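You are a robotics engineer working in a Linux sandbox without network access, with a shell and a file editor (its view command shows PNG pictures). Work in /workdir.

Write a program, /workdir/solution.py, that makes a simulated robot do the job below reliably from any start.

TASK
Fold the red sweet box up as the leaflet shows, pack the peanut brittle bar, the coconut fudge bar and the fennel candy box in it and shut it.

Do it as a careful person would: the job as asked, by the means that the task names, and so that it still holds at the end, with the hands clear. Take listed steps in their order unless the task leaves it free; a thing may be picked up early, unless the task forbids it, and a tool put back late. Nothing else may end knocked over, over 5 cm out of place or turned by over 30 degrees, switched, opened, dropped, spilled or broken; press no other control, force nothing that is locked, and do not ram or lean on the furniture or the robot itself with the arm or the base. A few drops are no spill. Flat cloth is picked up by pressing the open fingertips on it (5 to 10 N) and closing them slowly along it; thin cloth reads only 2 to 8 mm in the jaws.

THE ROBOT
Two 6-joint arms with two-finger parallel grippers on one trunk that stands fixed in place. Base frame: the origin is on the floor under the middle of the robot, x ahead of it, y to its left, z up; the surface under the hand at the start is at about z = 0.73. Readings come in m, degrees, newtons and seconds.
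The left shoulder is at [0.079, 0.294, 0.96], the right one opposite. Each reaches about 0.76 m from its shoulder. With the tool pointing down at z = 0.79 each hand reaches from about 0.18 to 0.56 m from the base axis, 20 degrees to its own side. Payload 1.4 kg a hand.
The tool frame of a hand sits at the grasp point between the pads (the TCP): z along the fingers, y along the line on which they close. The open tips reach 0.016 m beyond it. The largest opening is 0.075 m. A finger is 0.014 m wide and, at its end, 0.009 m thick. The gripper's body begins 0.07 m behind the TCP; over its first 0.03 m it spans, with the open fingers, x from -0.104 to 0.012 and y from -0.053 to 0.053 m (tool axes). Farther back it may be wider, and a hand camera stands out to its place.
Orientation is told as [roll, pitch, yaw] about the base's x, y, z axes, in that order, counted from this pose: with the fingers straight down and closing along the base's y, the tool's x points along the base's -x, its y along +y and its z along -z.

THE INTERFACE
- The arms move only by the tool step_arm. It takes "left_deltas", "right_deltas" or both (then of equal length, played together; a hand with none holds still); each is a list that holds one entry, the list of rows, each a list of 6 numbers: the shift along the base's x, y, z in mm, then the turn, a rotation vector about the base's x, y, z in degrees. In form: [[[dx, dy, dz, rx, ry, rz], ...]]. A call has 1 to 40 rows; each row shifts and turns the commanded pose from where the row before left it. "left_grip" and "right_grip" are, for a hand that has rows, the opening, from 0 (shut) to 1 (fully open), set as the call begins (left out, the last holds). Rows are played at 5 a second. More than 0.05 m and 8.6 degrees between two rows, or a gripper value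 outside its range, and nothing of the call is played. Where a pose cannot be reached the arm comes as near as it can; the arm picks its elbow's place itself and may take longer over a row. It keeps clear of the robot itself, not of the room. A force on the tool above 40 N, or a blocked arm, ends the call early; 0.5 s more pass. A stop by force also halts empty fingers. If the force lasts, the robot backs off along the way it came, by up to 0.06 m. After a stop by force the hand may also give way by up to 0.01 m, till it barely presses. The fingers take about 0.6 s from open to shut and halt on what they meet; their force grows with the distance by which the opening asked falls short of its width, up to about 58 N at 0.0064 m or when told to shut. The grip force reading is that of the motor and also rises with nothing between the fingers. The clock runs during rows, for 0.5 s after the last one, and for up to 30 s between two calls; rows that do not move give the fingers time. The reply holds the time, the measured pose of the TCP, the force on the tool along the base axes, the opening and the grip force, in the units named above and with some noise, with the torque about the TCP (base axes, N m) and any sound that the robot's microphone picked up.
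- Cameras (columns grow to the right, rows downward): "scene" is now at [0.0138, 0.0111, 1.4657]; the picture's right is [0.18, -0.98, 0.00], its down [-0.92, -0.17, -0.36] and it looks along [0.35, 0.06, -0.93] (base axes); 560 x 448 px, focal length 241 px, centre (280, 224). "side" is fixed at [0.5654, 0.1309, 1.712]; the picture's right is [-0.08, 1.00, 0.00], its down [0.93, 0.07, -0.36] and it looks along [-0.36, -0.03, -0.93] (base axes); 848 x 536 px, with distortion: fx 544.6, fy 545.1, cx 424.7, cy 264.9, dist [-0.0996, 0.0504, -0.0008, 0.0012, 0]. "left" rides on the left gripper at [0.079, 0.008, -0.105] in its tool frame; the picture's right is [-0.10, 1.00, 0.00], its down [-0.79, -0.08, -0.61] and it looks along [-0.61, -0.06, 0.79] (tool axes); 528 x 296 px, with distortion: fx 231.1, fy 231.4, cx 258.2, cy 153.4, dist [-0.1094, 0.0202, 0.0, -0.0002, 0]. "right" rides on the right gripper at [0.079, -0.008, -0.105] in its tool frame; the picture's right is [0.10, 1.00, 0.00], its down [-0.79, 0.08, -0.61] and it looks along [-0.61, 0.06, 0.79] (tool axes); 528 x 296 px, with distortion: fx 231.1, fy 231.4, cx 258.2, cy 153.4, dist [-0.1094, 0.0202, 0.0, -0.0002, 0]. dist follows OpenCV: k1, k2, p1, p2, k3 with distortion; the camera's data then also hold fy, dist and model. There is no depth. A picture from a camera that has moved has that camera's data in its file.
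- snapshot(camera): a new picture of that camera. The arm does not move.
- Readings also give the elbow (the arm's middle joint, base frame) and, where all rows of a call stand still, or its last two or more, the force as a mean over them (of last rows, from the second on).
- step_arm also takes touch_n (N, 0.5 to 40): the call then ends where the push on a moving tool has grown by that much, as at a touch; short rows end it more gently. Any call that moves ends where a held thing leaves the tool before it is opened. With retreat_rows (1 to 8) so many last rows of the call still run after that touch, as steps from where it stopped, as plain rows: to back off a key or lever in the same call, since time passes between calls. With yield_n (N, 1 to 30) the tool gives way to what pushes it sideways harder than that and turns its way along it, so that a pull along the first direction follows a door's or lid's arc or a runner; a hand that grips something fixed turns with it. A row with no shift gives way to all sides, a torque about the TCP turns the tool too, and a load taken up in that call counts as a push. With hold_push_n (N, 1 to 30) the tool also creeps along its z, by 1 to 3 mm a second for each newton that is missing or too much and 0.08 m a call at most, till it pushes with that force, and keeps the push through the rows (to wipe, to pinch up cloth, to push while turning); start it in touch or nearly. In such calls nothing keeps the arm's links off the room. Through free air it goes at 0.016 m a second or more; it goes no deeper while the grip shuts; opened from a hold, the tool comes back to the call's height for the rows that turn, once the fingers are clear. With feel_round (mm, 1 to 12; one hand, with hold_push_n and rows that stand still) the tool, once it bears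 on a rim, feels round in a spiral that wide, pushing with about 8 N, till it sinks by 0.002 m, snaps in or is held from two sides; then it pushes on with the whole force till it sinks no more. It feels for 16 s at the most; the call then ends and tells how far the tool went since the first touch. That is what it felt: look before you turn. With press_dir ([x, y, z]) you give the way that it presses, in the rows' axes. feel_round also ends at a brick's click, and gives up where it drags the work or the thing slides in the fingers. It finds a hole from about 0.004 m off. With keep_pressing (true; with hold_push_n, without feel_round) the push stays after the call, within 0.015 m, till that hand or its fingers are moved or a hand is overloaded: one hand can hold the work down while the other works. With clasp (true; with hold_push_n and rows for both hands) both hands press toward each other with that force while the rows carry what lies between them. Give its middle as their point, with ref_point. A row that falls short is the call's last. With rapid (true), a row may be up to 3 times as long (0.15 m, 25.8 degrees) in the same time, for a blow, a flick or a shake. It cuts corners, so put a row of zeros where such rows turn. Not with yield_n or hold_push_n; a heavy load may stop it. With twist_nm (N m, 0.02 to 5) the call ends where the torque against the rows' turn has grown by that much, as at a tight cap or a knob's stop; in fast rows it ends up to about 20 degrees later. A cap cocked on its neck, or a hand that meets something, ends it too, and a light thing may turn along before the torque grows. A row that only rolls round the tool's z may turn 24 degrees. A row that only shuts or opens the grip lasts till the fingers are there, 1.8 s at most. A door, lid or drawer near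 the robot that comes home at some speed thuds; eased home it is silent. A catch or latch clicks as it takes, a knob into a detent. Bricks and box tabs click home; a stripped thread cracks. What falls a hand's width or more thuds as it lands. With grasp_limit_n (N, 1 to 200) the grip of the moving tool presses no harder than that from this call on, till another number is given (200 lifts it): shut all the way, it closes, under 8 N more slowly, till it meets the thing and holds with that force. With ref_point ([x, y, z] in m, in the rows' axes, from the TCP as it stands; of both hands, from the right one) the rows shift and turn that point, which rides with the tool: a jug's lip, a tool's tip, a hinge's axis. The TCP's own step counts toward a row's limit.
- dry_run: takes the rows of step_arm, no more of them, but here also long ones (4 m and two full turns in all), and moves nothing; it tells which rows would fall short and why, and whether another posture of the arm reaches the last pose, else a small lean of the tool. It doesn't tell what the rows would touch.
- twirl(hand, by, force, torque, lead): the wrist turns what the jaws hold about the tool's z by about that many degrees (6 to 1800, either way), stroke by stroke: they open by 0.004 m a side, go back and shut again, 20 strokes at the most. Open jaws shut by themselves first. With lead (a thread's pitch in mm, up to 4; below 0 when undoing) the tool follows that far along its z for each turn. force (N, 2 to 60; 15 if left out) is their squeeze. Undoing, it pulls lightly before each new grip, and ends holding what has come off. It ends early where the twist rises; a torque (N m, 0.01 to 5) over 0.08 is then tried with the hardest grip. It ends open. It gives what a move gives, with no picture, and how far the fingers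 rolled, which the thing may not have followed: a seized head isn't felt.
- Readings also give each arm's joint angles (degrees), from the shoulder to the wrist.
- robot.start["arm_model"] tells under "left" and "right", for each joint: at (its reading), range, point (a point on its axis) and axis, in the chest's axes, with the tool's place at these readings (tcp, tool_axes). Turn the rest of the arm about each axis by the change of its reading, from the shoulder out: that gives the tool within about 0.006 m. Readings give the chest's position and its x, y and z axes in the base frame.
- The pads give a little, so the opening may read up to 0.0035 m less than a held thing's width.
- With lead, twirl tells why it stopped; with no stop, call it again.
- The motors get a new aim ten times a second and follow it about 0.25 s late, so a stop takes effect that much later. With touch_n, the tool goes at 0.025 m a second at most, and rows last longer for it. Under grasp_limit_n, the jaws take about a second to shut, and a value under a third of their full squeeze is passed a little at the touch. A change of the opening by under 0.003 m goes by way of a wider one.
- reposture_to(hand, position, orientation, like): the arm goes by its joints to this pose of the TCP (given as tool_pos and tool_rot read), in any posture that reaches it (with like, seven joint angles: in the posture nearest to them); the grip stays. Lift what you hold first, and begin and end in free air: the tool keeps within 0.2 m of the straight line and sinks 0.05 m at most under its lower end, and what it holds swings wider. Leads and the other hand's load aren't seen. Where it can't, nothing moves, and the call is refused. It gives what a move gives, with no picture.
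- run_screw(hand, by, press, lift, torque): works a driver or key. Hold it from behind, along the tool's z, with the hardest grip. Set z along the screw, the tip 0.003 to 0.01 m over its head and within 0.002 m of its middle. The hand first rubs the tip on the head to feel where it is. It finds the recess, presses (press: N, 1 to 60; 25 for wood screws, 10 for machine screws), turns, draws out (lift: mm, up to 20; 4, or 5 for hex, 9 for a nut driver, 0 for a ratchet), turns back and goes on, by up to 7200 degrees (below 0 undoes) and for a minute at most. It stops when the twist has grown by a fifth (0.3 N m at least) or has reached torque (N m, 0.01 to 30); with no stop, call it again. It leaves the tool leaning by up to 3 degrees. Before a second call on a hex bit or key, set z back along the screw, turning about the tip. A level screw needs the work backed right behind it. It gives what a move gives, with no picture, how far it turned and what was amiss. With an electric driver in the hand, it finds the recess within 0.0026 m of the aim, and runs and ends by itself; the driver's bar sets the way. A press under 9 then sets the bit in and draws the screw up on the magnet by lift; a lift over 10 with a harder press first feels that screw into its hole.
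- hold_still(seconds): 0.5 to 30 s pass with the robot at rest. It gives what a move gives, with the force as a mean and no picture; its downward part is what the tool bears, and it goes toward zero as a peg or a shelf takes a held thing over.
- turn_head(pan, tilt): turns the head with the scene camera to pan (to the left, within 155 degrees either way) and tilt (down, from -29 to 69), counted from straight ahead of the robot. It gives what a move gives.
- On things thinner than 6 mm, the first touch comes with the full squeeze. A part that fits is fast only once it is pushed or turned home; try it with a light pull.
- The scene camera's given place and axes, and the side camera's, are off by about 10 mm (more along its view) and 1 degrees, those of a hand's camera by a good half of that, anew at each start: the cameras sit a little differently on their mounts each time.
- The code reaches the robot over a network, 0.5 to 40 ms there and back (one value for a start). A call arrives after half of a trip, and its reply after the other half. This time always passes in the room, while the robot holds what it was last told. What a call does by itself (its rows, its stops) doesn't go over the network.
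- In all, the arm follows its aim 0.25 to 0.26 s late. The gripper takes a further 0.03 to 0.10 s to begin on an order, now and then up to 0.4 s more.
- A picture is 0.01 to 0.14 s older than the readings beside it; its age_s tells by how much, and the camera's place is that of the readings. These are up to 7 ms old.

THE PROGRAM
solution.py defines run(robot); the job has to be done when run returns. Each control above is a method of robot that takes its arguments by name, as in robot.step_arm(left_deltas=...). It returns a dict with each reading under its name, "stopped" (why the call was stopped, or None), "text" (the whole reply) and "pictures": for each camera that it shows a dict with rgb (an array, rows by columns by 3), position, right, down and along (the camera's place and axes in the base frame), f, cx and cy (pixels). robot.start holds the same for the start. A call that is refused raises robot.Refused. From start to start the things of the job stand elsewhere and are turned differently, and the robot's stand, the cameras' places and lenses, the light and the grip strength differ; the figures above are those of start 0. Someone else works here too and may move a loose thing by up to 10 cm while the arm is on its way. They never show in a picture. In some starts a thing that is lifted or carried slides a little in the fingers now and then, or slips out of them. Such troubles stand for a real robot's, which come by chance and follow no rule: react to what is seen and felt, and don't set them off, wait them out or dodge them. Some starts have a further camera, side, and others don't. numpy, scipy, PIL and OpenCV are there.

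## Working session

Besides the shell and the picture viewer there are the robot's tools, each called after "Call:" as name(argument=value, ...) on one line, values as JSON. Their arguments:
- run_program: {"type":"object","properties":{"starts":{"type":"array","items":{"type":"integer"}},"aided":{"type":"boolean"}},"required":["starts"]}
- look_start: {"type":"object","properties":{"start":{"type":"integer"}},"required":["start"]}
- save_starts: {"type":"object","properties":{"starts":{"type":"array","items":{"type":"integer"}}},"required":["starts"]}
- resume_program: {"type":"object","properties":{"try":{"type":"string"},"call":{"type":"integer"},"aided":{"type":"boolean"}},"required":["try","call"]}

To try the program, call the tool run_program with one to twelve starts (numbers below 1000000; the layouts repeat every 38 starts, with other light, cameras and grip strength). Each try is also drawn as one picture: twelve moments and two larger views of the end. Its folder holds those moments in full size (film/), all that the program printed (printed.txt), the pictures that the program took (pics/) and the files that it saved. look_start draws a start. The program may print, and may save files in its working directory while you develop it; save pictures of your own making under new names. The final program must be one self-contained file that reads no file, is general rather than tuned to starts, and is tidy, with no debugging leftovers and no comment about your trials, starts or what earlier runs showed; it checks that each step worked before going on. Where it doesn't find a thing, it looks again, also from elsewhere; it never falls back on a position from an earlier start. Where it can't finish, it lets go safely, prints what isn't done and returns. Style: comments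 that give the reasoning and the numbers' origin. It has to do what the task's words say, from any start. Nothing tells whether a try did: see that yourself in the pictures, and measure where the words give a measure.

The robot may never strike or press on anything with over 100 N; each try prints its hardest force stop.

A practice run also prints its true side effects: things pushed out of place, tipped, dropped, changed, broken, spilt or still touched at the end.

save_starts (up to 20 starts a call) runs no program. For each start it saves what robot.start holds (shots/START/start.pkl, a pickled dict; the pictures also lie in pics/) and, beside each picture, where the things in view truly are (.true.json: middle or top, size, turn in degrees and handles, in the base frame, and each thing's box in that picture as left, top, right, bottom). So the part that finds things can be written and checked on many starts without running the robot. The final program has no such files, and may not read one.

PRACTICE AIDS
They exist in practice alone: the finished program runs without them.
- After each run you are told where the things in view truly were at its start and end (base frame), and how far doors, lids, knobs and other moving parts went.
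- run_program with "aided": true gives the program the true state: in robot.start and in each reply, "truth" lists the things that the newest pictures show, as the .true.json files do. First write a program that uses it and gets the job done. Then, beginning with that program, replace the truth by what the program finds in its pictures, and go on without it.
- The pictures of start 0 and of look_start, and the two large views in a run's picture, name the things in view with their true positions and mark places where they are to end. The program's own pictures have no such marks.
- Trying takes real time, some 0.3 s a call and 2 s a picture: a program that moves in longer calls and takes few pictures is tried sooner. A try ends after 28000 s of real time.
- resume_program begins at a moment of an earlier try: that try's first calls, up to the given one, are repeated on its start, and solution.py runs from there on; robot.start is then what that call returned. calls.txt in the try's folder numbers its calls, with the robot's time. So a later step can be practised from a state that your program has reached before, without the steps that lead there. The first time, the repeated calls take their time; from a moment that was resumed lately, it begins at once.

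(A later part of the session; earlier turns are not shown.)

```bash
cd /workdir; cat src/80_fold.py
```

```text
# ---------------------------------------------------------------------------------------------------- folding

# A crease springs back to about 0.6 x (the greatest angle that it has had - 11), a little less after a short hold.
# So whatever has to stand upright by itself is folded to 150 or more and held there.

FINE_FINGER = finger_points(2, 56)
CORNER = np.array([6, 0, 16.])      # the edge of the fingertips that is lowest when the hand leans toward its camera


def touch(name, angles, spot, turn, width=0):
    """The pose with these axes in which a fingertip over a spot of a panel just touches its outside.

    With open jaws, it is the finger at +y that touches.
    """
    pose = panel(name, angles)
    point = fingertip(width)
    fingers = FINE_FINGER + Y * width / 2 if width else np.vstack([FINE_FINGER, FINE_FINGER * (1, -1, 1)])
    flat = (fingers - point) @ turn[:3, :3].T @ pose[:3, :3] + (*spot, 0)
    over = SHEET.read(OUTSIDE[NAMES.index(name)], flat) <= 0
    return at(put(pose, np.array([*spot, -flat[over, 2].max()])), turn, point)


def fingertip(width):
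    return TIP + Y * (width / 2 + 4.5) if width else TIP


def keyed(keys, value):
    """Interpolate in a table whose first column rises."""
    first, *others = np.transpose(keys)
    return [np.interp(value, first, column) for column in others]


class Straddle:
    """Lifts a panel that lies flat. One finger stands against its edge, the other presses on its crease; they squeeze
    the panel between them and tilt it up about the crease. It then stays high enough for a finger to get under it."""

    def __init__(self, edge, out, turn, tilt):
        self.edge, self.out, self.turn, self.tilt = np.array([*edge, 0.]), out, turn, tilt
        self.sign = np.sign(turn[:3, 1] @ out)              # which finger is the outer one
        self.outer = np.array([5, self.sign * OPEN / 2, 16])

    def leaning(self, angle):
        return screw(twist(np.cross(self.out, Z)), angle) @ self.turn

    def inner(self, width):
        return np.array([5, -self.sign * (width / 2 + 9), 16])

    def poses(self):
        first = at(self.edge + 4 * self.out, self.leaning(-6), self.outer)
        return [first, moved(first, 30 * Z), self.pressing()[1]]

    def pressing(self):
        return [at(self.edge - self.out, self.leaning(-2.5), self.outer),
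                at(self.edge - 68 * self.out, self.leaning(self.tilt), self.inner(55))]

    def play(self, hand):
        first, out = self.poses()[0], self.out
        hand.approach(moved(first, 30 * Z), OPEN)
        hand.job.fresh = False
        hand.move(moved(first, np.outer([8, 2], Z)), step=6)
        hand.move(first, force=.5, point=self.outer)
        hand.move(moved(first, -5 * out), force=-.5 * (Z + out), point=self.outer, step=3)
        hand.move(self.pressing()[0], force=14, point=(5, -10 * self.sign, 16))
        hand.move(grip=0, squeeze=9, wait=5)
        if hand.width < 55:                                 # the outer finger slid over the edge
            hand.move(backed(hand.there(), 8), force=0, grip=OPEN, step=8)
            hand.move(backed(hand.there(), 40), step=20)
            return
        inner = self.inner(hand.width)
        foot = put(hand.here(), inner) * (1, 1, 0) + CARD * Z
        hand.move(at(foot, self.leaning(-2.5), inner), force=18, point=inner, grip=0, squeeze=17)
        tilts = np.r_[0, np.linspace(4, self.tilt, 8)]
        hand.move(at(foot + np.outer(tilts, out) / 10, self.leaning(tilts), inner))
        if hand.width > 48:
            hand.job.wait(2)
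        foot += 8 * out
        if hand.width < 25:                                 # the jaws have slipped shut; opened under load they would jam
            hand.move(force=0)
        hand.move(at(foot + 6 * Z, self.leaning(self.tilt), inner), force=0, grip=OPEN, step=8)
        hand.move(at(foot + np.outer([8, 8, 50], Z), self.leaning([self.tilt - 15, 10, 0]), inner))


def scoop_poses(grip, angle, length, reach):
    """The way into the pinch grip(angle, reach) of a panel at this angle, the lower finger passing under its edge."""
    aim = max(angle, 45)
    pose = grip(aim, reach + 4)
    below = -pose[:3, 1] * np.sign(pose[2, 1])
    first = moved(pose, below * max(length * sin(aim - angle) - 18, 0))
    return [backed(first, 34), first, pose, grip(aim, reach)]


def scoop(hand, poses):
    hand.approach(poses[0], 50)
    hand.job.fresh = False
    hand.move(poses[1], step=12)
    hand.move(*poses[2:], grip=18, step=4)
    shut_jaws(hand)


def release(hand, width, distance):
    hand.move(grip=width, wait=2)
    hand.move(backed(hand.there(), distance))


# ---- leaflet step 2: the front and back walls

def front_pinch(angle, reach=44):
    return pinch('front', {'front': angle}, (-35, -59 - reach), rx(90) @ tilted(15, 0, 90))


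def back_pinch(angle, reach=39):
    """The back wall is taken by its ear. Past 140 the ears' lower edges jam on the side panels unless they bend back."""
    angles = {'back': angle, 'back ear': np.interp(angle, (100, 145), (0, -23))}
    return pinch('back ear', angles, (127, 59 + reach), rx(-90) @ tilted(22, 0, -90))


def overfolding_place(hand, wall, grip):
    """Where the hand can fold a wall right over; None if sweets had to be set aside for it first."""
    job, needs = hand.job, Needs(hand, [grip(angle) for angle in (90, 120, 156)], [grip(156)])
    place, _ = best_place(job, [needs], job.angles | {wall: 90})
    return None if make_way(job, lying(*way_to(job, place).T), needs.poses) else place


def overfold(hand, grip, start, place, end, force, point):
    """Fold a long wall over and bring it back upright. The table bears the push, so the box needs no holding."""
    bend(hand, grip, start, 90, 5)
    reach = put(hand.here(), TIP)[2] - CARD / 2             # how deep the jaws really hold
    if hand.other.holding:
        hand.other.retreat()                                # the lid is about to swing over that hand
        hand.other.park()
    hand.move(force=3)
    carry(hand, place, 3)
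    bend(hand, partial(grip, reach=reach), 90, 120, 5)
    bend(hand, partial(grip, reach=reach), 120, end, force, point)
    hand.job.wait(12)
    bend(hand, partial(grip, reach=reach), end, 88, 0)
    release(hand, 24, 50)


def fold_front(job):
    angle = job.angles['front']
    lift = Straddle((job.rng.uniform(18, 26), -59 - 65 * cos(angle)), -Y, rz(5) @ tilted(15, 0, 90), 48)
    poses = scoop_poses(front_pinch, max(angle, 18), 67, 44) + [front_pinch(90)]
    if angle < 18:
        hand = lay_out(job, poses + lift.poses(), lift.pressing())
    else:
        hand = lay_out(job, poses, []) if angle < 60 else arrange(job, poses)
    if hand and angle < 18:
        hand.expect({'front': 24})
        lift.play(hand)
    elif hand and (place := overfolding_place(hand, 'front', front_pinch)) is not None:
        scoop(hand, scoop_poses(front_pinch, job.angles['front'], 67, 44))
        job.expect({'front': 88, 'front ear': -20, 'left front ear': -20}, {'front': 65, 'front ear': 0, 'left front ear': 0})
        overfold(hand, front_pinch, max(angle, 45), place, 155, 7, TIP)


def fold_back(job):
    def lift(angle):
        """The back wall's only free edge is that of its ear, in the notch beside the lid's wing."""
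        return Straddle((117, 59 + 61 * cos(angle)), Y, rz(-10.7) @ tilted(10, 0, 90), 48)

    angle = job.angles['back']
    if angle < 17:
        hand = arrange(job, lift(angle).poses(), pressing=lift(angle).pressing(), held=True)
        angle = job.angles['back']
        hand.expect({'back': 20 if angle > 8 else 13, 'back ear': 7})
        return lift(angle).play(hand)
    hand = arrange(job, scoop_poses(back_pinch, angle, 57, 39) + [back_pinch(90)], held=angle < 60)
    angle, place = job.angles['back'], overfolding_place(hand, 'back', back_pinch)
    if angle > 15 and place is not None:
        scoop(hand, scoop_poses(back_pinch, angle, 57, 39))
        job.expect({'back': 88, 'back ear': -9, 'left back ear': -9}, {'back': 65})
        overfold(hand, back_pinch, max(angle, 45), place, 156, 9, 45 * Z)       # the push acts at the ear's crease


# ---- step 3: the ears

# The hand's lean, pitch and yaw at each angle of the ear: it keeps clear of the other panels.
EAR_KEYS = {'back': [(-15, 50, 0, 15), (10, 50, 0, 15), (35, 50, 20, 15), (60, 50, 30, 15), (85, 40, 38, 15),
                     (110, 24, 38, 15), (130, 20, 38, 12), (175, 20, 38, 4)],
            'front': [(-15, 30, 0, -55), (10, 30, 0, -55), (60, 12, 3, -55), (110, 20, 10, -55), (175, 20, 0, -55)]}


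def fold_ear(job, side, wall):
    """A fingertip sweeps the ear round. It pushes low and far out, or the wall would lean instead."""
    name, end = wall + ' ear', 1 if wall == 'back' else -1

    def pose_at(angle):
        return touch(name, {wall: job.angles[wall], name: angle}, (137, 75 * end), tilted(*keyed(EAR_KEYS[wall], angle)))

    poses = [moved(pose_at(-25), (45, 0, 35)), moved(pose_at(70), (60, 0, 30))]
    hand = arrange(job, poses + [pose_at(angle) for angle in (-25, 10, 35, 60, 85, 110, 152)], [side], held=True)
    start = min(hand.angles[name] - 15, 60)
    hand.approach(moved(pose_at(start), (45, 0, 35)), 0)
    hand.expect({name: 92})
    hand.move(pose_at(start), step=15)
    for angle in ramp(start, 152, 5):
        poses = [pose_at(part) for part in ramp(angle - (152 - start) / 5, angle, 3)]
        hand.move(*poses, force=-1.6 * vector(sin(angle), end * cos(angle), 0))
    job.wait(4)
    hand.move(*[pose_at(angle) for angle in ramp(152, 110, 4)], force=0)
    hand.move(pose_at(85), moved(pose_at(70), [(0, 0, 0), (20, 0, 5), (60, 0, 30)]))


def straighten_back(job, side):
    """Folding the ears pushes the back wall out, which lifts its ears into the way of the side walls. Pull it up by the lid."""
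    def pose_at(back, lid):
        return pinch('lid', {'back': back, 'lid': lid}, (68, 205), rx(-90) @ tilted(62, 0, 90))

    start = job.angles['back'], job.angles['lid']
    hand = arrange(job, [backed(pose_at(*start), 95), pose_at(*start), pose_at(95, 5)], [side], held=True)
    start = job.angles['back'], job.angles['lid']
    hand.approach(backed(pose_at(*start), 95), 40)
    hand.expect({'back': 87, 'lid': 0})
    hand.move(pose_at(*start), step=15)
    shut_jaws(hand)
    bend(hand, pose_at, start, (95, 5), -2 * Y)
    job.wait(3)
    bend(hand, pose_at, (95, 5), (88, 0), 0)
    release(hand, 40, 95)


# ---- steps 4 and 5: the double side walls

def side_angles(outer, top, inner):
    return {'outer': outer, 'top': top, 'inner': inner}


ROLLED, SPRUNG = side_angles(90, 81, 99), side_angles(52, 45, 68)       # a side wall locked, and one that sprang open again


def side_pinch(total, reach=40, outer=0):
    rest = (total - outer) / 2
    return pinch('inner', side_angles(outer, rest, rest), (165.1 + reach, 0), tilted(90, 30))


def top_pinch(outer, top, depth=160):
    """So deep a pinch that the jaws hold the narrow top strip, and its outer crease bends.
    It is toward the front, or the gripper's body would catch the lid's wing."""
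    return pinch('top', side_angles(outer, top, 0), (depth, -22), tilted(90, 22), CORNER)


def crease_side(job, side):
    """Raise the outer wall, and fold the top crease: it is stiffer than the inner one and would stay flat in the roll."""
    def lift(total):
        return Straddle((165 + 63.4 * cos(total), job.rng.uniform(-20, -10)), X, rz(-5) @ tilted(0, 25), 44)

    def measure():
        return [job.angles[on_side(name, side)] for name in ('outer', 'top', 'inner')]

    poses = scoop_poses(side_pinch, 15, 66, 40) + [side_pinch(104, outer=92), top_pinch(50, 0), top_pinch(10, 95)]
    hand = arrange(job, poses + lift(0).poses(), [side], lift(0).pressing(), held=True)
    outer, total = measure()[0], sum(measure())
    if total < 13:
        hand.expect({'outer': outer, 'inner': 22})
        return lift(total).play(hand)
    scoop(hand, scoop_poses(lambda angle, reach: side_pinch(angle, reach, outer), total, 66, 40))
    hand.expect(side_angles(49, 47, 6), side_angles(45, 2, 10))

    def pose_at(outer, total):
        return side_pinch(total, outer=outer)

    bend(hand, pose_at, (outer, max(total, 45)), (92, 104), -X)
    job.wait(3)
    bend(hand, pose_at, (92, 104), (50, 70), 0)
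    hand.move(grip=30, wait=2)
    hand.move(top_pinch(47, 14, 200), top_pinch(47, 10, 175), top_pinch(47, 8), step=10)
    hand.move(top_pinch(47, 3), grip=10)
    shut_jaws(hand)
    last = 47, 3
    for angles, push, seconds in (((35, 35), 4, 0), ((10, 95), 6, 6), ((60, 45), 0, 0), ((91, 15), -2, 6), ((55, 50), 0, 0)):
        bend(hand, top_pinch, last, angles, push * vector(sin(angles[0]), 0, -cos(angles[0])))
        hand.check_arrival(24)
        last = angles
        if seconds:
            job.wait(seconds)
    hand.move(grip=34, wait=2)
    hand.move(moved(backed(hand.there(), 80), [(-8, 0, 0), (70, 0, 10)]))


def cage(outer, top, inner):
    """The pose and opening with one fingertip on the outer wall and one on the inner wall, over the top."""
    angles = side_angles(outer, top, inner)
    low = put(panel('outer', angles), vector(122.3, -8, 0))
    highs = put(panel('inner', angles), vector(165.1 + np.arange(15, 40), -8, 0))
    high = highs[np.abs(norm(highs - low) - 72).argmin()]
    width = min(norm(high - low), 72)
    lean = min(atan2(high[2] - low[2], low[0] - high[0]), 70)
    return at(high, tilted(lean, 25), CORNER + Y * width / 2), width


def astride(height, width=9):
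    """The jaws upright astride the double wall, the outer pad on its outside."""
    return at((94.8, -8, height), tilted(0, 25), CORNER - Y * width / 2)


def roll_side(job, side):
    """The jaws roll the inner wall over the ears, squeeze the two walls together and press the tabs into their slots."""
    poses = [cage(50, 43, 13)[0], cage(90, 43, 13)[0], cage(91, 77, 62)[0], astride(22)]
    hand = arrange(job, poses + [backed(poses[0], 57)], [side], [astride(22)], held=True)
    outer, top, inner = (hand.angles[name] for name in ('outer', 'top', 'inner'))
    start = backed(cage(outer, top + 3, inner + 2)[0], 12)
    hand.approach(backed(start, 45), 72)
    hand.expect(ROLLED, SPRUNG)
    hand.move(start, step=15)
    for part, push in zip(np.split(ramp(outer, 90, 8), 2), (3, 6)):
        poses, widths = zip(*[cage(angle, top + 3, inner + 2) for angle in part])
        hand.move(*poses, force=-push * X, point=CORNER - Y * 36, step=8, turn=4)
    for total, angle, push in ((170, 62, 6), (190, 70, 5), (210, 74, 4), (230, 77, 3)):
        if total > 90 + top + inner or total == 230:
            pose, width = cage(91, angle, total - 91 - angle)
            hand.move(pose, grip=width, force=vector(-push, 0, -2), point=CORNER - Y * width / 2, step=6, turn=4)
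    press_tabs(hand)


def press_tabs(hand):
    # The tabs drag on the floor for the last degrees, which takes the full squeeze, low down.
    job = hand.job
    hand.move(astride(22, 34), grip=34, force=vector(-2, 0, -4), step=4, wait=2)
    hand.move(astride(22, 22), grip=22, force=-2 * X, wait=2)
    hand.move(astride(22), grip=0, force=0, wait=5)
    if hand.width < 12:
        # A hard squeeze holds the inner wall up by friction; under a light one it can be pushed down.
        hand.move(grip=0, squeeze=14, wait=4)
        for height, push in ((22, 12), (21, 18), (19, 22)):
            if not tabs_clicked(job):
                hand.move(astride(height), force=push, step=2, wait=2)
    hand.move(force=0)
    hand.move(grip=30, wait=3)
    hand.move(backed(hand.there(), 75), step=15)


def press_side(job, side):
    """For a side wall that stands rolled up, but is only wedged."""
    hand = arrange(job, [backed(astride(22, 34), 75), astride(22)], [side], [astride(22)], held=True)
    hand.approach(backed(astride(22, 34), 75), 34)
    hand.expect(ROLLED, SPRUNG)
    hand.move(backed(astride(22, 34), 15), step=12)
    press_tabs(hand)


def tabs_clicked(job):
    return job.clicks >= 2 * len(job.locked) + 2


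def rolled_up(job, side):
    angles = job.hands[side].angles
    return angles['outer'] > 82 and angles['outer'] + angles['top'] + angles['inner'] > 255


def fold_side(job, side):
    angles = job.hands[side].angles
    for wall in ('back', 'front'):
        if angles[wall + ' ear'] < 65 and angles['outer'] < 15:     # it has been knocked out again
            return fold_ear(job, side, wall)
    pulls = 0 if job.done[-1:] != [straighten_back] else 1 if job.done[-2:] != [straighten_back] * 2 else 2
    if rolled_up(job, side):
        step = press_side
    elif angles['outer'] < 30 or angles['top'] + angles['inner'] < 35:
        step = crease_side
    elif angles['back'] < (84.5, 81, 0)[pulls]:
        step = straighten_back
    else:
        step = roll_side
    step(job, side)
    job.done.append(step)


def side_locked(job, side):
    """A side wall is locked when both its tabs have clicked, or when it stays rolled up though pressed twice more."""
    if side not in job.locked and rolled_up(job, side) and (tabs_clicked(job) or job.done[-2:] == [press_side] * 2):
        job.locked.append(side)
        job.clicks, job.done = 2 * len(job.locked), []
        job.angles |= {on_side(name, side): angle for name, angle in (ROLLED | {'front ear': 90, 'back ear': 90}).items()}
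    return side in job.locked


# ---- steps 6 and 7: wings, flap and lid

AJAR, TUCKED = 18, 62       # angles of the lid: past the second, the flap's tip is below the rim of the front wall
SHUT, UNTUCKED = {'lid': 90, 'flap': 88}, [{'lid': 35, 'flap': 66}, {'lid': 48, 'flap': 66}]


def fold_wing(job, side):
    """One finger sweeps the wing round from behind; the jaws then squeeze it flat on the lid."""
    def turn():
        return rx(job.angles['back'] - 90) @ tilted(62, 0, 90)

    def pose_at(angle):
        # At first the push bends the lid forward with the wing.
        angles = {'back': job.angles['back'] + 4 * max(cos(angle), 0), 'lid': 8 * cos(max(angle, 0)), 'wing': angle}
        return touch('wing', angles, (128, 181), turn(), 55)

    def squeezing():
        return at(put(panel('lid', {'back': job.angles['back']}), vector(42, 181, 5)), turn())

    poses = [moved(backed(pose_at(-30), 40), 30 * X), pose_at(-30), pose_at(50), pose_at(135), squeezing()]
    hand = arrange(job, poses, [side], held=True)
    start = min(hand.angles['wing'] - 30, 20)
    hand.approach(moved(backed(pose_at(start), 40), 30 * X), 55)
    hand.expect({'wing': 100})
    hand.move(pose_at(start), step=15)
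    push = 4
    for end in (20, 50, 90, 135):
        direction = -vector(sin(end), cos(end), 0)
        hand.move(*map(pose_at, ramp(start, end, 4)), force=push * direction, point=fingertip(55), step=12)
        start, push = end, hand.insist(fingertip(55), direction)
    hand.move(squeezing(), force=0, grip=0, wait=4)
    job.wait(4)
    hand.move(grip=60, wait=2)
    hand.move(moved(hand.there(), (75, -10, 0)), step=15)
    hand.move(backed(hand.there(), 40))


def fold_flap(job):
    def pose_at(lid, flap):
        return pinch('flap', {'back': job.angles['back'], 'lid': lid, 'flap': flap}, (0, 271.5), rx(-90) @ tilted(35, 0, 90))

    # A lid that stands ajar is bent back as well, for only an upright one can be tucked in.
    ajar, start = job.angles['lid'] > AJAR, (job.angles['lid'], job.angles['flap'])
    end, rest = ((-start[0] / 2 - 6, 88), (0, start[1])) if ajar else ((-6, 88), (0, 48))
    poses = [moved(backed(pose_at(*start), 40), 25 * Z), pose_at(*start), pose_at(*end)]
    hand = arrange(job, poses if ajar else poses + shutting_poses())
    start = job.angles['lid'], job.angles['flap']
    hand.approach(moved(backed(pose_at(*start), 40), 25 * Z), 40)
    hand.expect({'lid': rest[0], 'flap': rest[1]})
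    hand.move(backed(pose_at(*start), 30), pose_at(*start), step=15)
    shut_jaws(hand)
    hand.move(force=0 if ajar else 6)
    bend(hand, pose_at, start, end, vector(0, 2, -1) if ajar else 6)
    job.wait(6 if ajar else 3)
    bend(hand, pose_at, end, rest, 0)
    release(hand, 34, 55)


def on_flap(back, lid, flap, reach):
    return put(panel('flap', {'back': back, 'lid': lid, 'flap': flap}), vector(0, 238.5 + reach, 0))


def roof(lid, reach, pitch):
    """The pose and opening with the fingertips on the roof that the lid makes with the flap, folded to 114."""
    front, across, top = on_flap(90, lid, 114, reach), vector(0, cos(pitch), sin(pitch)), panel('lid', {'back': 90, 'lid': lid})
    width = (top[:3, 3] - front) @ top[:3, 2] / (across @ top[:3, 2])
    return at(front + across * width / 2, rx(pitch) @ tilted(35, 0, 90), CORNER), width


def shutting_poses():
    first = at(on_flap(90, 0, 47, 33), tilted(35, 0, 90), CORNER + 27 * Y)
    return [moved(first, 50 * Z), first, roof(36, 42, 0)[0], roof(66, 39, 14)[0], PRESSING]


REAR = CORNER - Y * OPEN / 2
PRESSING = at((0, 15, 68), tilted(35, 0, 90), REAR)         # the rear one of the open fingers on the shut lid


def tuck_lid(job):
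    """One finger bends the flap under the lid, and the two keep it so while they lower the lid. So the flap's tip
    comes down inside the front wall; then the rear finger presses the lid home."""
    hand = arrange(job, shutting_poses())
    back, lid, flap = (job.angles[name] for name in ('back', 'lid', 'flap'))

    def pose_at(more, flap, width, reach=33):
        return at(on_flap(back, lid + more, flap, reach), tilted(35, 0, 90), CORNER + Y * width / 2)

    hand.approach(moved(pose_at(0, flap, 54), (0, -1, 53)), 54)
    hand.expect(SHUT, *UNTUCKED)
    hand.move(moved(pose_at(0, flap, 54), (0, 4, 8)), step=15)
    hand.move(pose_at(2, max(flap, 65), 54), pose_at(6, 92, 54), force=5, point=CORNER + 27 * Y, step=10)
    hand.move(pose_at(8, 97, 40, 38), grip=40, wait=1)
    pose, width = roof(lid + 12, 42, 0)
    hand.move(pose, force=vector(0, 2.5, -6), point=CORNER, step=6, wait=3)
    for angle, reach, pitch in ((25, 42, 0), (36, 42, 0), (46, 42, 5), (56, 41, 10), (66, 39, 14)):
        if angle > lid + 16:
            pose, width = roof(angle, reach, pitch)
            hand.move(pose, grip=width, force=vector(0, 1.5, -6), point=CORNER, step=8)
    for _ in range(5):
        short = put(hand.here(), CORNER + Y * width / 2)[2] - 72       # lower, the flap is well inside the front wall
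        if short < 2:
            break
        hand.move(moved(hand.there(), -min(short + 2, 8) * Z), step=4)
    # The front finger lets go only when the rear one has the lid down at 70 degrees or so. That takes 8 N.
    rear = CORNER - Y * hand.width / 2
    spot = vector(0, min(put(hand.here(), rear)[1], 22), 79)
    hand.move(at(spot, rx(4) @ tilted(35, 0, 90), rear), force=vector(0, -1, -8), point=rear, step=3)
    hand.insist(rear, -Z, 13)
    hand.move(at(spot, tilted(35, 0, 90), REAR), grip=OPEN, step=4)
    press_home(hand)


def press_home(hand):
    hand.move(PRESSING, force=7, point=REAR, step=5)
    hand.insist(REAR, -Z, 12)
    if put(hand.here(), REAR)[2] < 76:
        hand.job.wait(8)
    else:                                                   # the flap stands on the front wall
        hand.expect(*UNTUCKED)
    hand.move(moved(hand.here(), 2 * Z), force=0)
    hand.move(moved(hand.there(), (0, -5, 70)), step=15)


def shut_lid(job):
    if job.angles['lid'] < TUCKED:
        return fold_flap(job) if job.angles['lid'] > AJAR else tuck_lid(job)
    hand = arrange(job, [PRESSING, moved(PRESSING, 60 * Z)])
    hand.approach(moved(PRESSING, 60 * Z), OPEN)
    hand.expect(SHUT, *UNTUCKED)
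    press_home(hand)
```

```bash
cd /workdir; grep -h "transfer:" runs/097_start{17,21,23,24,26,35,31,34}/log.txt | awk '{print $3,$4,$0}' | grep -E "^transfer:[0-9]+" | sed -E 's/^transfer:([0-9]+) ([lr]) [0-9]+ [0-9]+s transfer:[0-9]+ [lr]/\1/' | cut -c1-90 | awk '{k=$1; n[k]++; if(n[k]<=7) print}' | sort -n -s -k1,1 | tail -50; grep -n "TIP\b" src/30_arm.py | head -3
```

```text
1841 [ 356 -106   26] err[ 3 -1 -2][-1  0 -1] F[0. 0. 0.] w63.8  | box[-1.5  4.2  0.9] t0
1842 [-229 -125    0] err[-1  1 -3][0 0 0] F[0. 0. 0.] w63.7  | box[1.3 0.6 0.4] t0
1842 [293 -26   1] err[ 0 -1 -2][0 0 0] F[0. 0. 0.] w67.9  | box[1.3 0.6 0.4] t0
1842 [ 416 -172    5] err[-4 -4  2][-1  1  0] F[0. 0. 0.] w64.4  | box[ 2.2 -2.6 -0.3] t0
1842 [ 339 -135    1] err[ 0 -4 -2][-1  0  0] F[0. 0. 0.] w65.7  | box[-3.1  1.   0.1] t0
1842 [443 -59   1] err[ 0 -4 -1][-1  0  0] F[0. 0. 0.] w67.7  | box[-2.8  0.9  0.6] t0
1842 [280  28   1] err[ 0 -1 -1][0 0 0] F[0. 0. 0.] w66.0  | box[0. 0. 0.] t0
1842 [ 355 -106    2] err[ 2 -1 -1][-1  0  0] F[0. 0. 0.] w63.1  | box[-1.5  4.2  0.9] t0
1843 [-229 -127    2] err[ 0 -1 -1][0 0 0] F[0. 0. 0.] w41.4  | box[1.3 0.6 0.4] t0
1843 [294 -24   3] err[1 0 0][ 0  0 -1] F[0. 0. 0.] w45.5  | box[1.3 0.6 0.4] t0
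1843 [ 415 -173    4] err[-5 -5  1][-1  1  0] F[0. 0. 0.] w41.5  | box[ 2.2 -2.6 -0.3] t0
1843 [ 339 -132    1] err[ 0  0 -1][0 0 0] F[0. 0. 0.] w43.6  | box[-3.1  1.   0.1] t0
1843 [443 -58   2] err[ 0 -3 -1][-1  0  0] F[0. 0. 0.] w45.4  | box[-2.8  0.9  0.6] t0
1843 [279  29   1] err[-1 -1 -1][0 0 0] F[0. 0. 0.] w43.3  | box[0. 0. 0.] t0
1843 [ 355 -106    2] err[ 2 -2 -1][-1  0  0] F[0. 0. 0.] w41.5  | box[-1.5  4.2  0.9] t0
1844 [-227 -125   42] err[ 2  2 -6][0 0 0] F[0. 0. 0.] w41.4  | box[1.3 0.6 0.4] t0
1844 [294 -24  49] err[1 1 1][0 0 0] F[0. 0. 0.] w45.4  | box[1.3 0.6 0.4] t0
1844 [ 418 -168   51] err[-1  0  3][-1  1  0] F[0. 0. 0.] w41.3  | box[ 2.2 -2.6 -0.3] t0
1844 [ 340 -130   48] err[1 1 1][0 0 0] F[0. 0. 0.] w43.3  | box[-3.1  1.   0.1] t0
1844 [442 -56  46] err[-1 -1 -2][0 0 0] F[0. 0. 0.] w45.4  | box[-2.8  0.9  0.6] t0
1844 [280  29  47] err[0 0 0][0 0 0] F[0. 0. 0.] w43.3  | box[0.  0.  0.2] t0
1844 [ 353 -102   48] err[0 3 0][0 0 0] F[0. 0. 0.] w41.5  | box[-1.5  4.2  0.9] t0
1851 [ 343 -142   14] err[-3 -2 -3][0 0 0] F[0. 0. 0.] w41.4  | box[1.3 0.6 0.4] t0
1851 [519 -65  16] err[ 0 -1 -1][0 0 0] F[0. 0. 0.] w45.4  | box[1.3 0.6 0.4] t0
1851 [-1 -6 27] err[-1 -2  5][-1  0  0] F[0. 0. 0.] w41.3  | box[ 2.2 -2.6 -0.5] t0
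1851 [ 2 -7 32] err[ 2 -3 -6][-1 -1  0] F[0. 0. 0.] w43.3  | box[-3.1  1.   0.5] t0
1851 [-1 -7 52] err[-1 -3 -3][0 0 0] F[0. 0. 0.] w45.4  | box[12.1  3.3 -5.5] t0
1851 [ 508 -173   16] err[-2 -2 -1][0 0 0] F[0. 0. 0.] w43.3  | box[0. 0. 0.] t0
1851 [ 3 -5 17] err[ 3 -1 -5][0 0 0] F[0. 0. 0.] w41.5  | box[-1.5  4.2  0.9] t0
1852 [ 343 -142    1] err[-3 -3 -2][0 0 0] F[0. 0. 0.] w41.3  | box[1.3 0.6 0.4] t0
1852 [519 -67   3] err[ 0 -3  1][0 0 0] F[0. 0. 0.] w45.4  | box[1.3 0.6 0.4] t0
1852 [-5 -4 25] err[-5  0 18][-1  1  0] F[0. 0. 0.] w41.3 base=2 | box[ 2.2 -2.6 -0.5] t2
1852 [ 1 -8 21] err[ 1 -4 -2][ 0 -1  1] F[0. 0. 0.] w43.3  | box[-3.1  1.   0.5] t0
1852 [ 0 -6 37] err[ 0 -2 -2][0 0 0] F[0. 0. 0.] w45.4 lid=-2 | box[12.1  3.3 -5.5] t0
1852 [ 508 -175    2] err[-2 -4 -1][0 1 0] F[0. 0. 0.] w43.3  | box[0. 0. 0.] t0
1852 [-1 -5 13] err[-1 -1  6][0 0 0] F[0. 0. 0.] w41.5  | box[-0.5  4.   0.9] t1
1861 [ 346 -140    3] err[0 0 0][0 0 0] F[0. 0. 0.] w60.7  | box[1.3 0.6 0.4] t0
1861 [520 -63   2] err[ 1  1 -1][0 0 0] F[0. 0. 0.] w64.1  | box[1.3 0.6 0.4] t0
1861 [-6 -3 25] err[-6  1 18][-1  1  0] F[0. 0. 0.] w60.2 Ltop=83 Linner=96 base=0 | box[ 
1861 [-4 -2 21] err[-4  2 -1][1 1 0] F[0. 0. 0.] w62.3  | box[-3.1  1.   0.2] t0
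1861 [ 0 -4 37] err[ 0  0 -2][ 0 -1  0] F[0. 0. 0.] w64.1  | box[12.2  2.3 -5.2] t0
1861 [ 507 -171    3] err[-3  0  0][0 1 0] F[0. 0. 0.] w62.3  | box[0. 0. 0.] t0
1861 [-3 -3 13] err[-3  1  6][0 0 0] F[0. 0. 0.] w60.4 inner=98 | box[ 2.1 -0.2  0.2] t0
1862 [ 344 -138   74] err[-2  2  1][0 0 0] F[0. 0. 0.] w60.7  | box[1.3 0.6 0.4] t0
1862 [520 -63  74] err[1 1 1][0 0 0] F[0. 0. 0.] w64.1  | box[1.3 0.6 0.4] t0
1862 [  1  -4 114] err[1 0 2][-1  0  0] F[0. 0. 0.] w60.6  | box[ 1.2 -0.6 -0.3] t0
1862 [ -1  -4 129] err[-1  0  1][0 0 0] F[0. 0. 0.] w62.3  | box[-3.1 -0.   0.1] t0
1862 [  1  -4 142] err[ 1  0 -3][0 0 0] F[0. 0. 0.] w64.1  | box[12.2  2.3 -5.1] t0
1862 [ 513 -171   74] err[ 3 -1  1][0 0 0] F[0. 0. 0.] w62.3  | box[0. 0. 0.] t0
1862 [  2  -2 108] err[ 2  2 -4][1 0 0] F[0. 0. 0.] w60.4  | box[ 2.  -1.2 -0.6] t0
4:TIP = np.array([0, 0, 16.])         # middle of the fingertips, in the tool frame
135:        return self.true(joints + SOFTNESS * self.torques(joints, -force * Z, TIP))[0]
```

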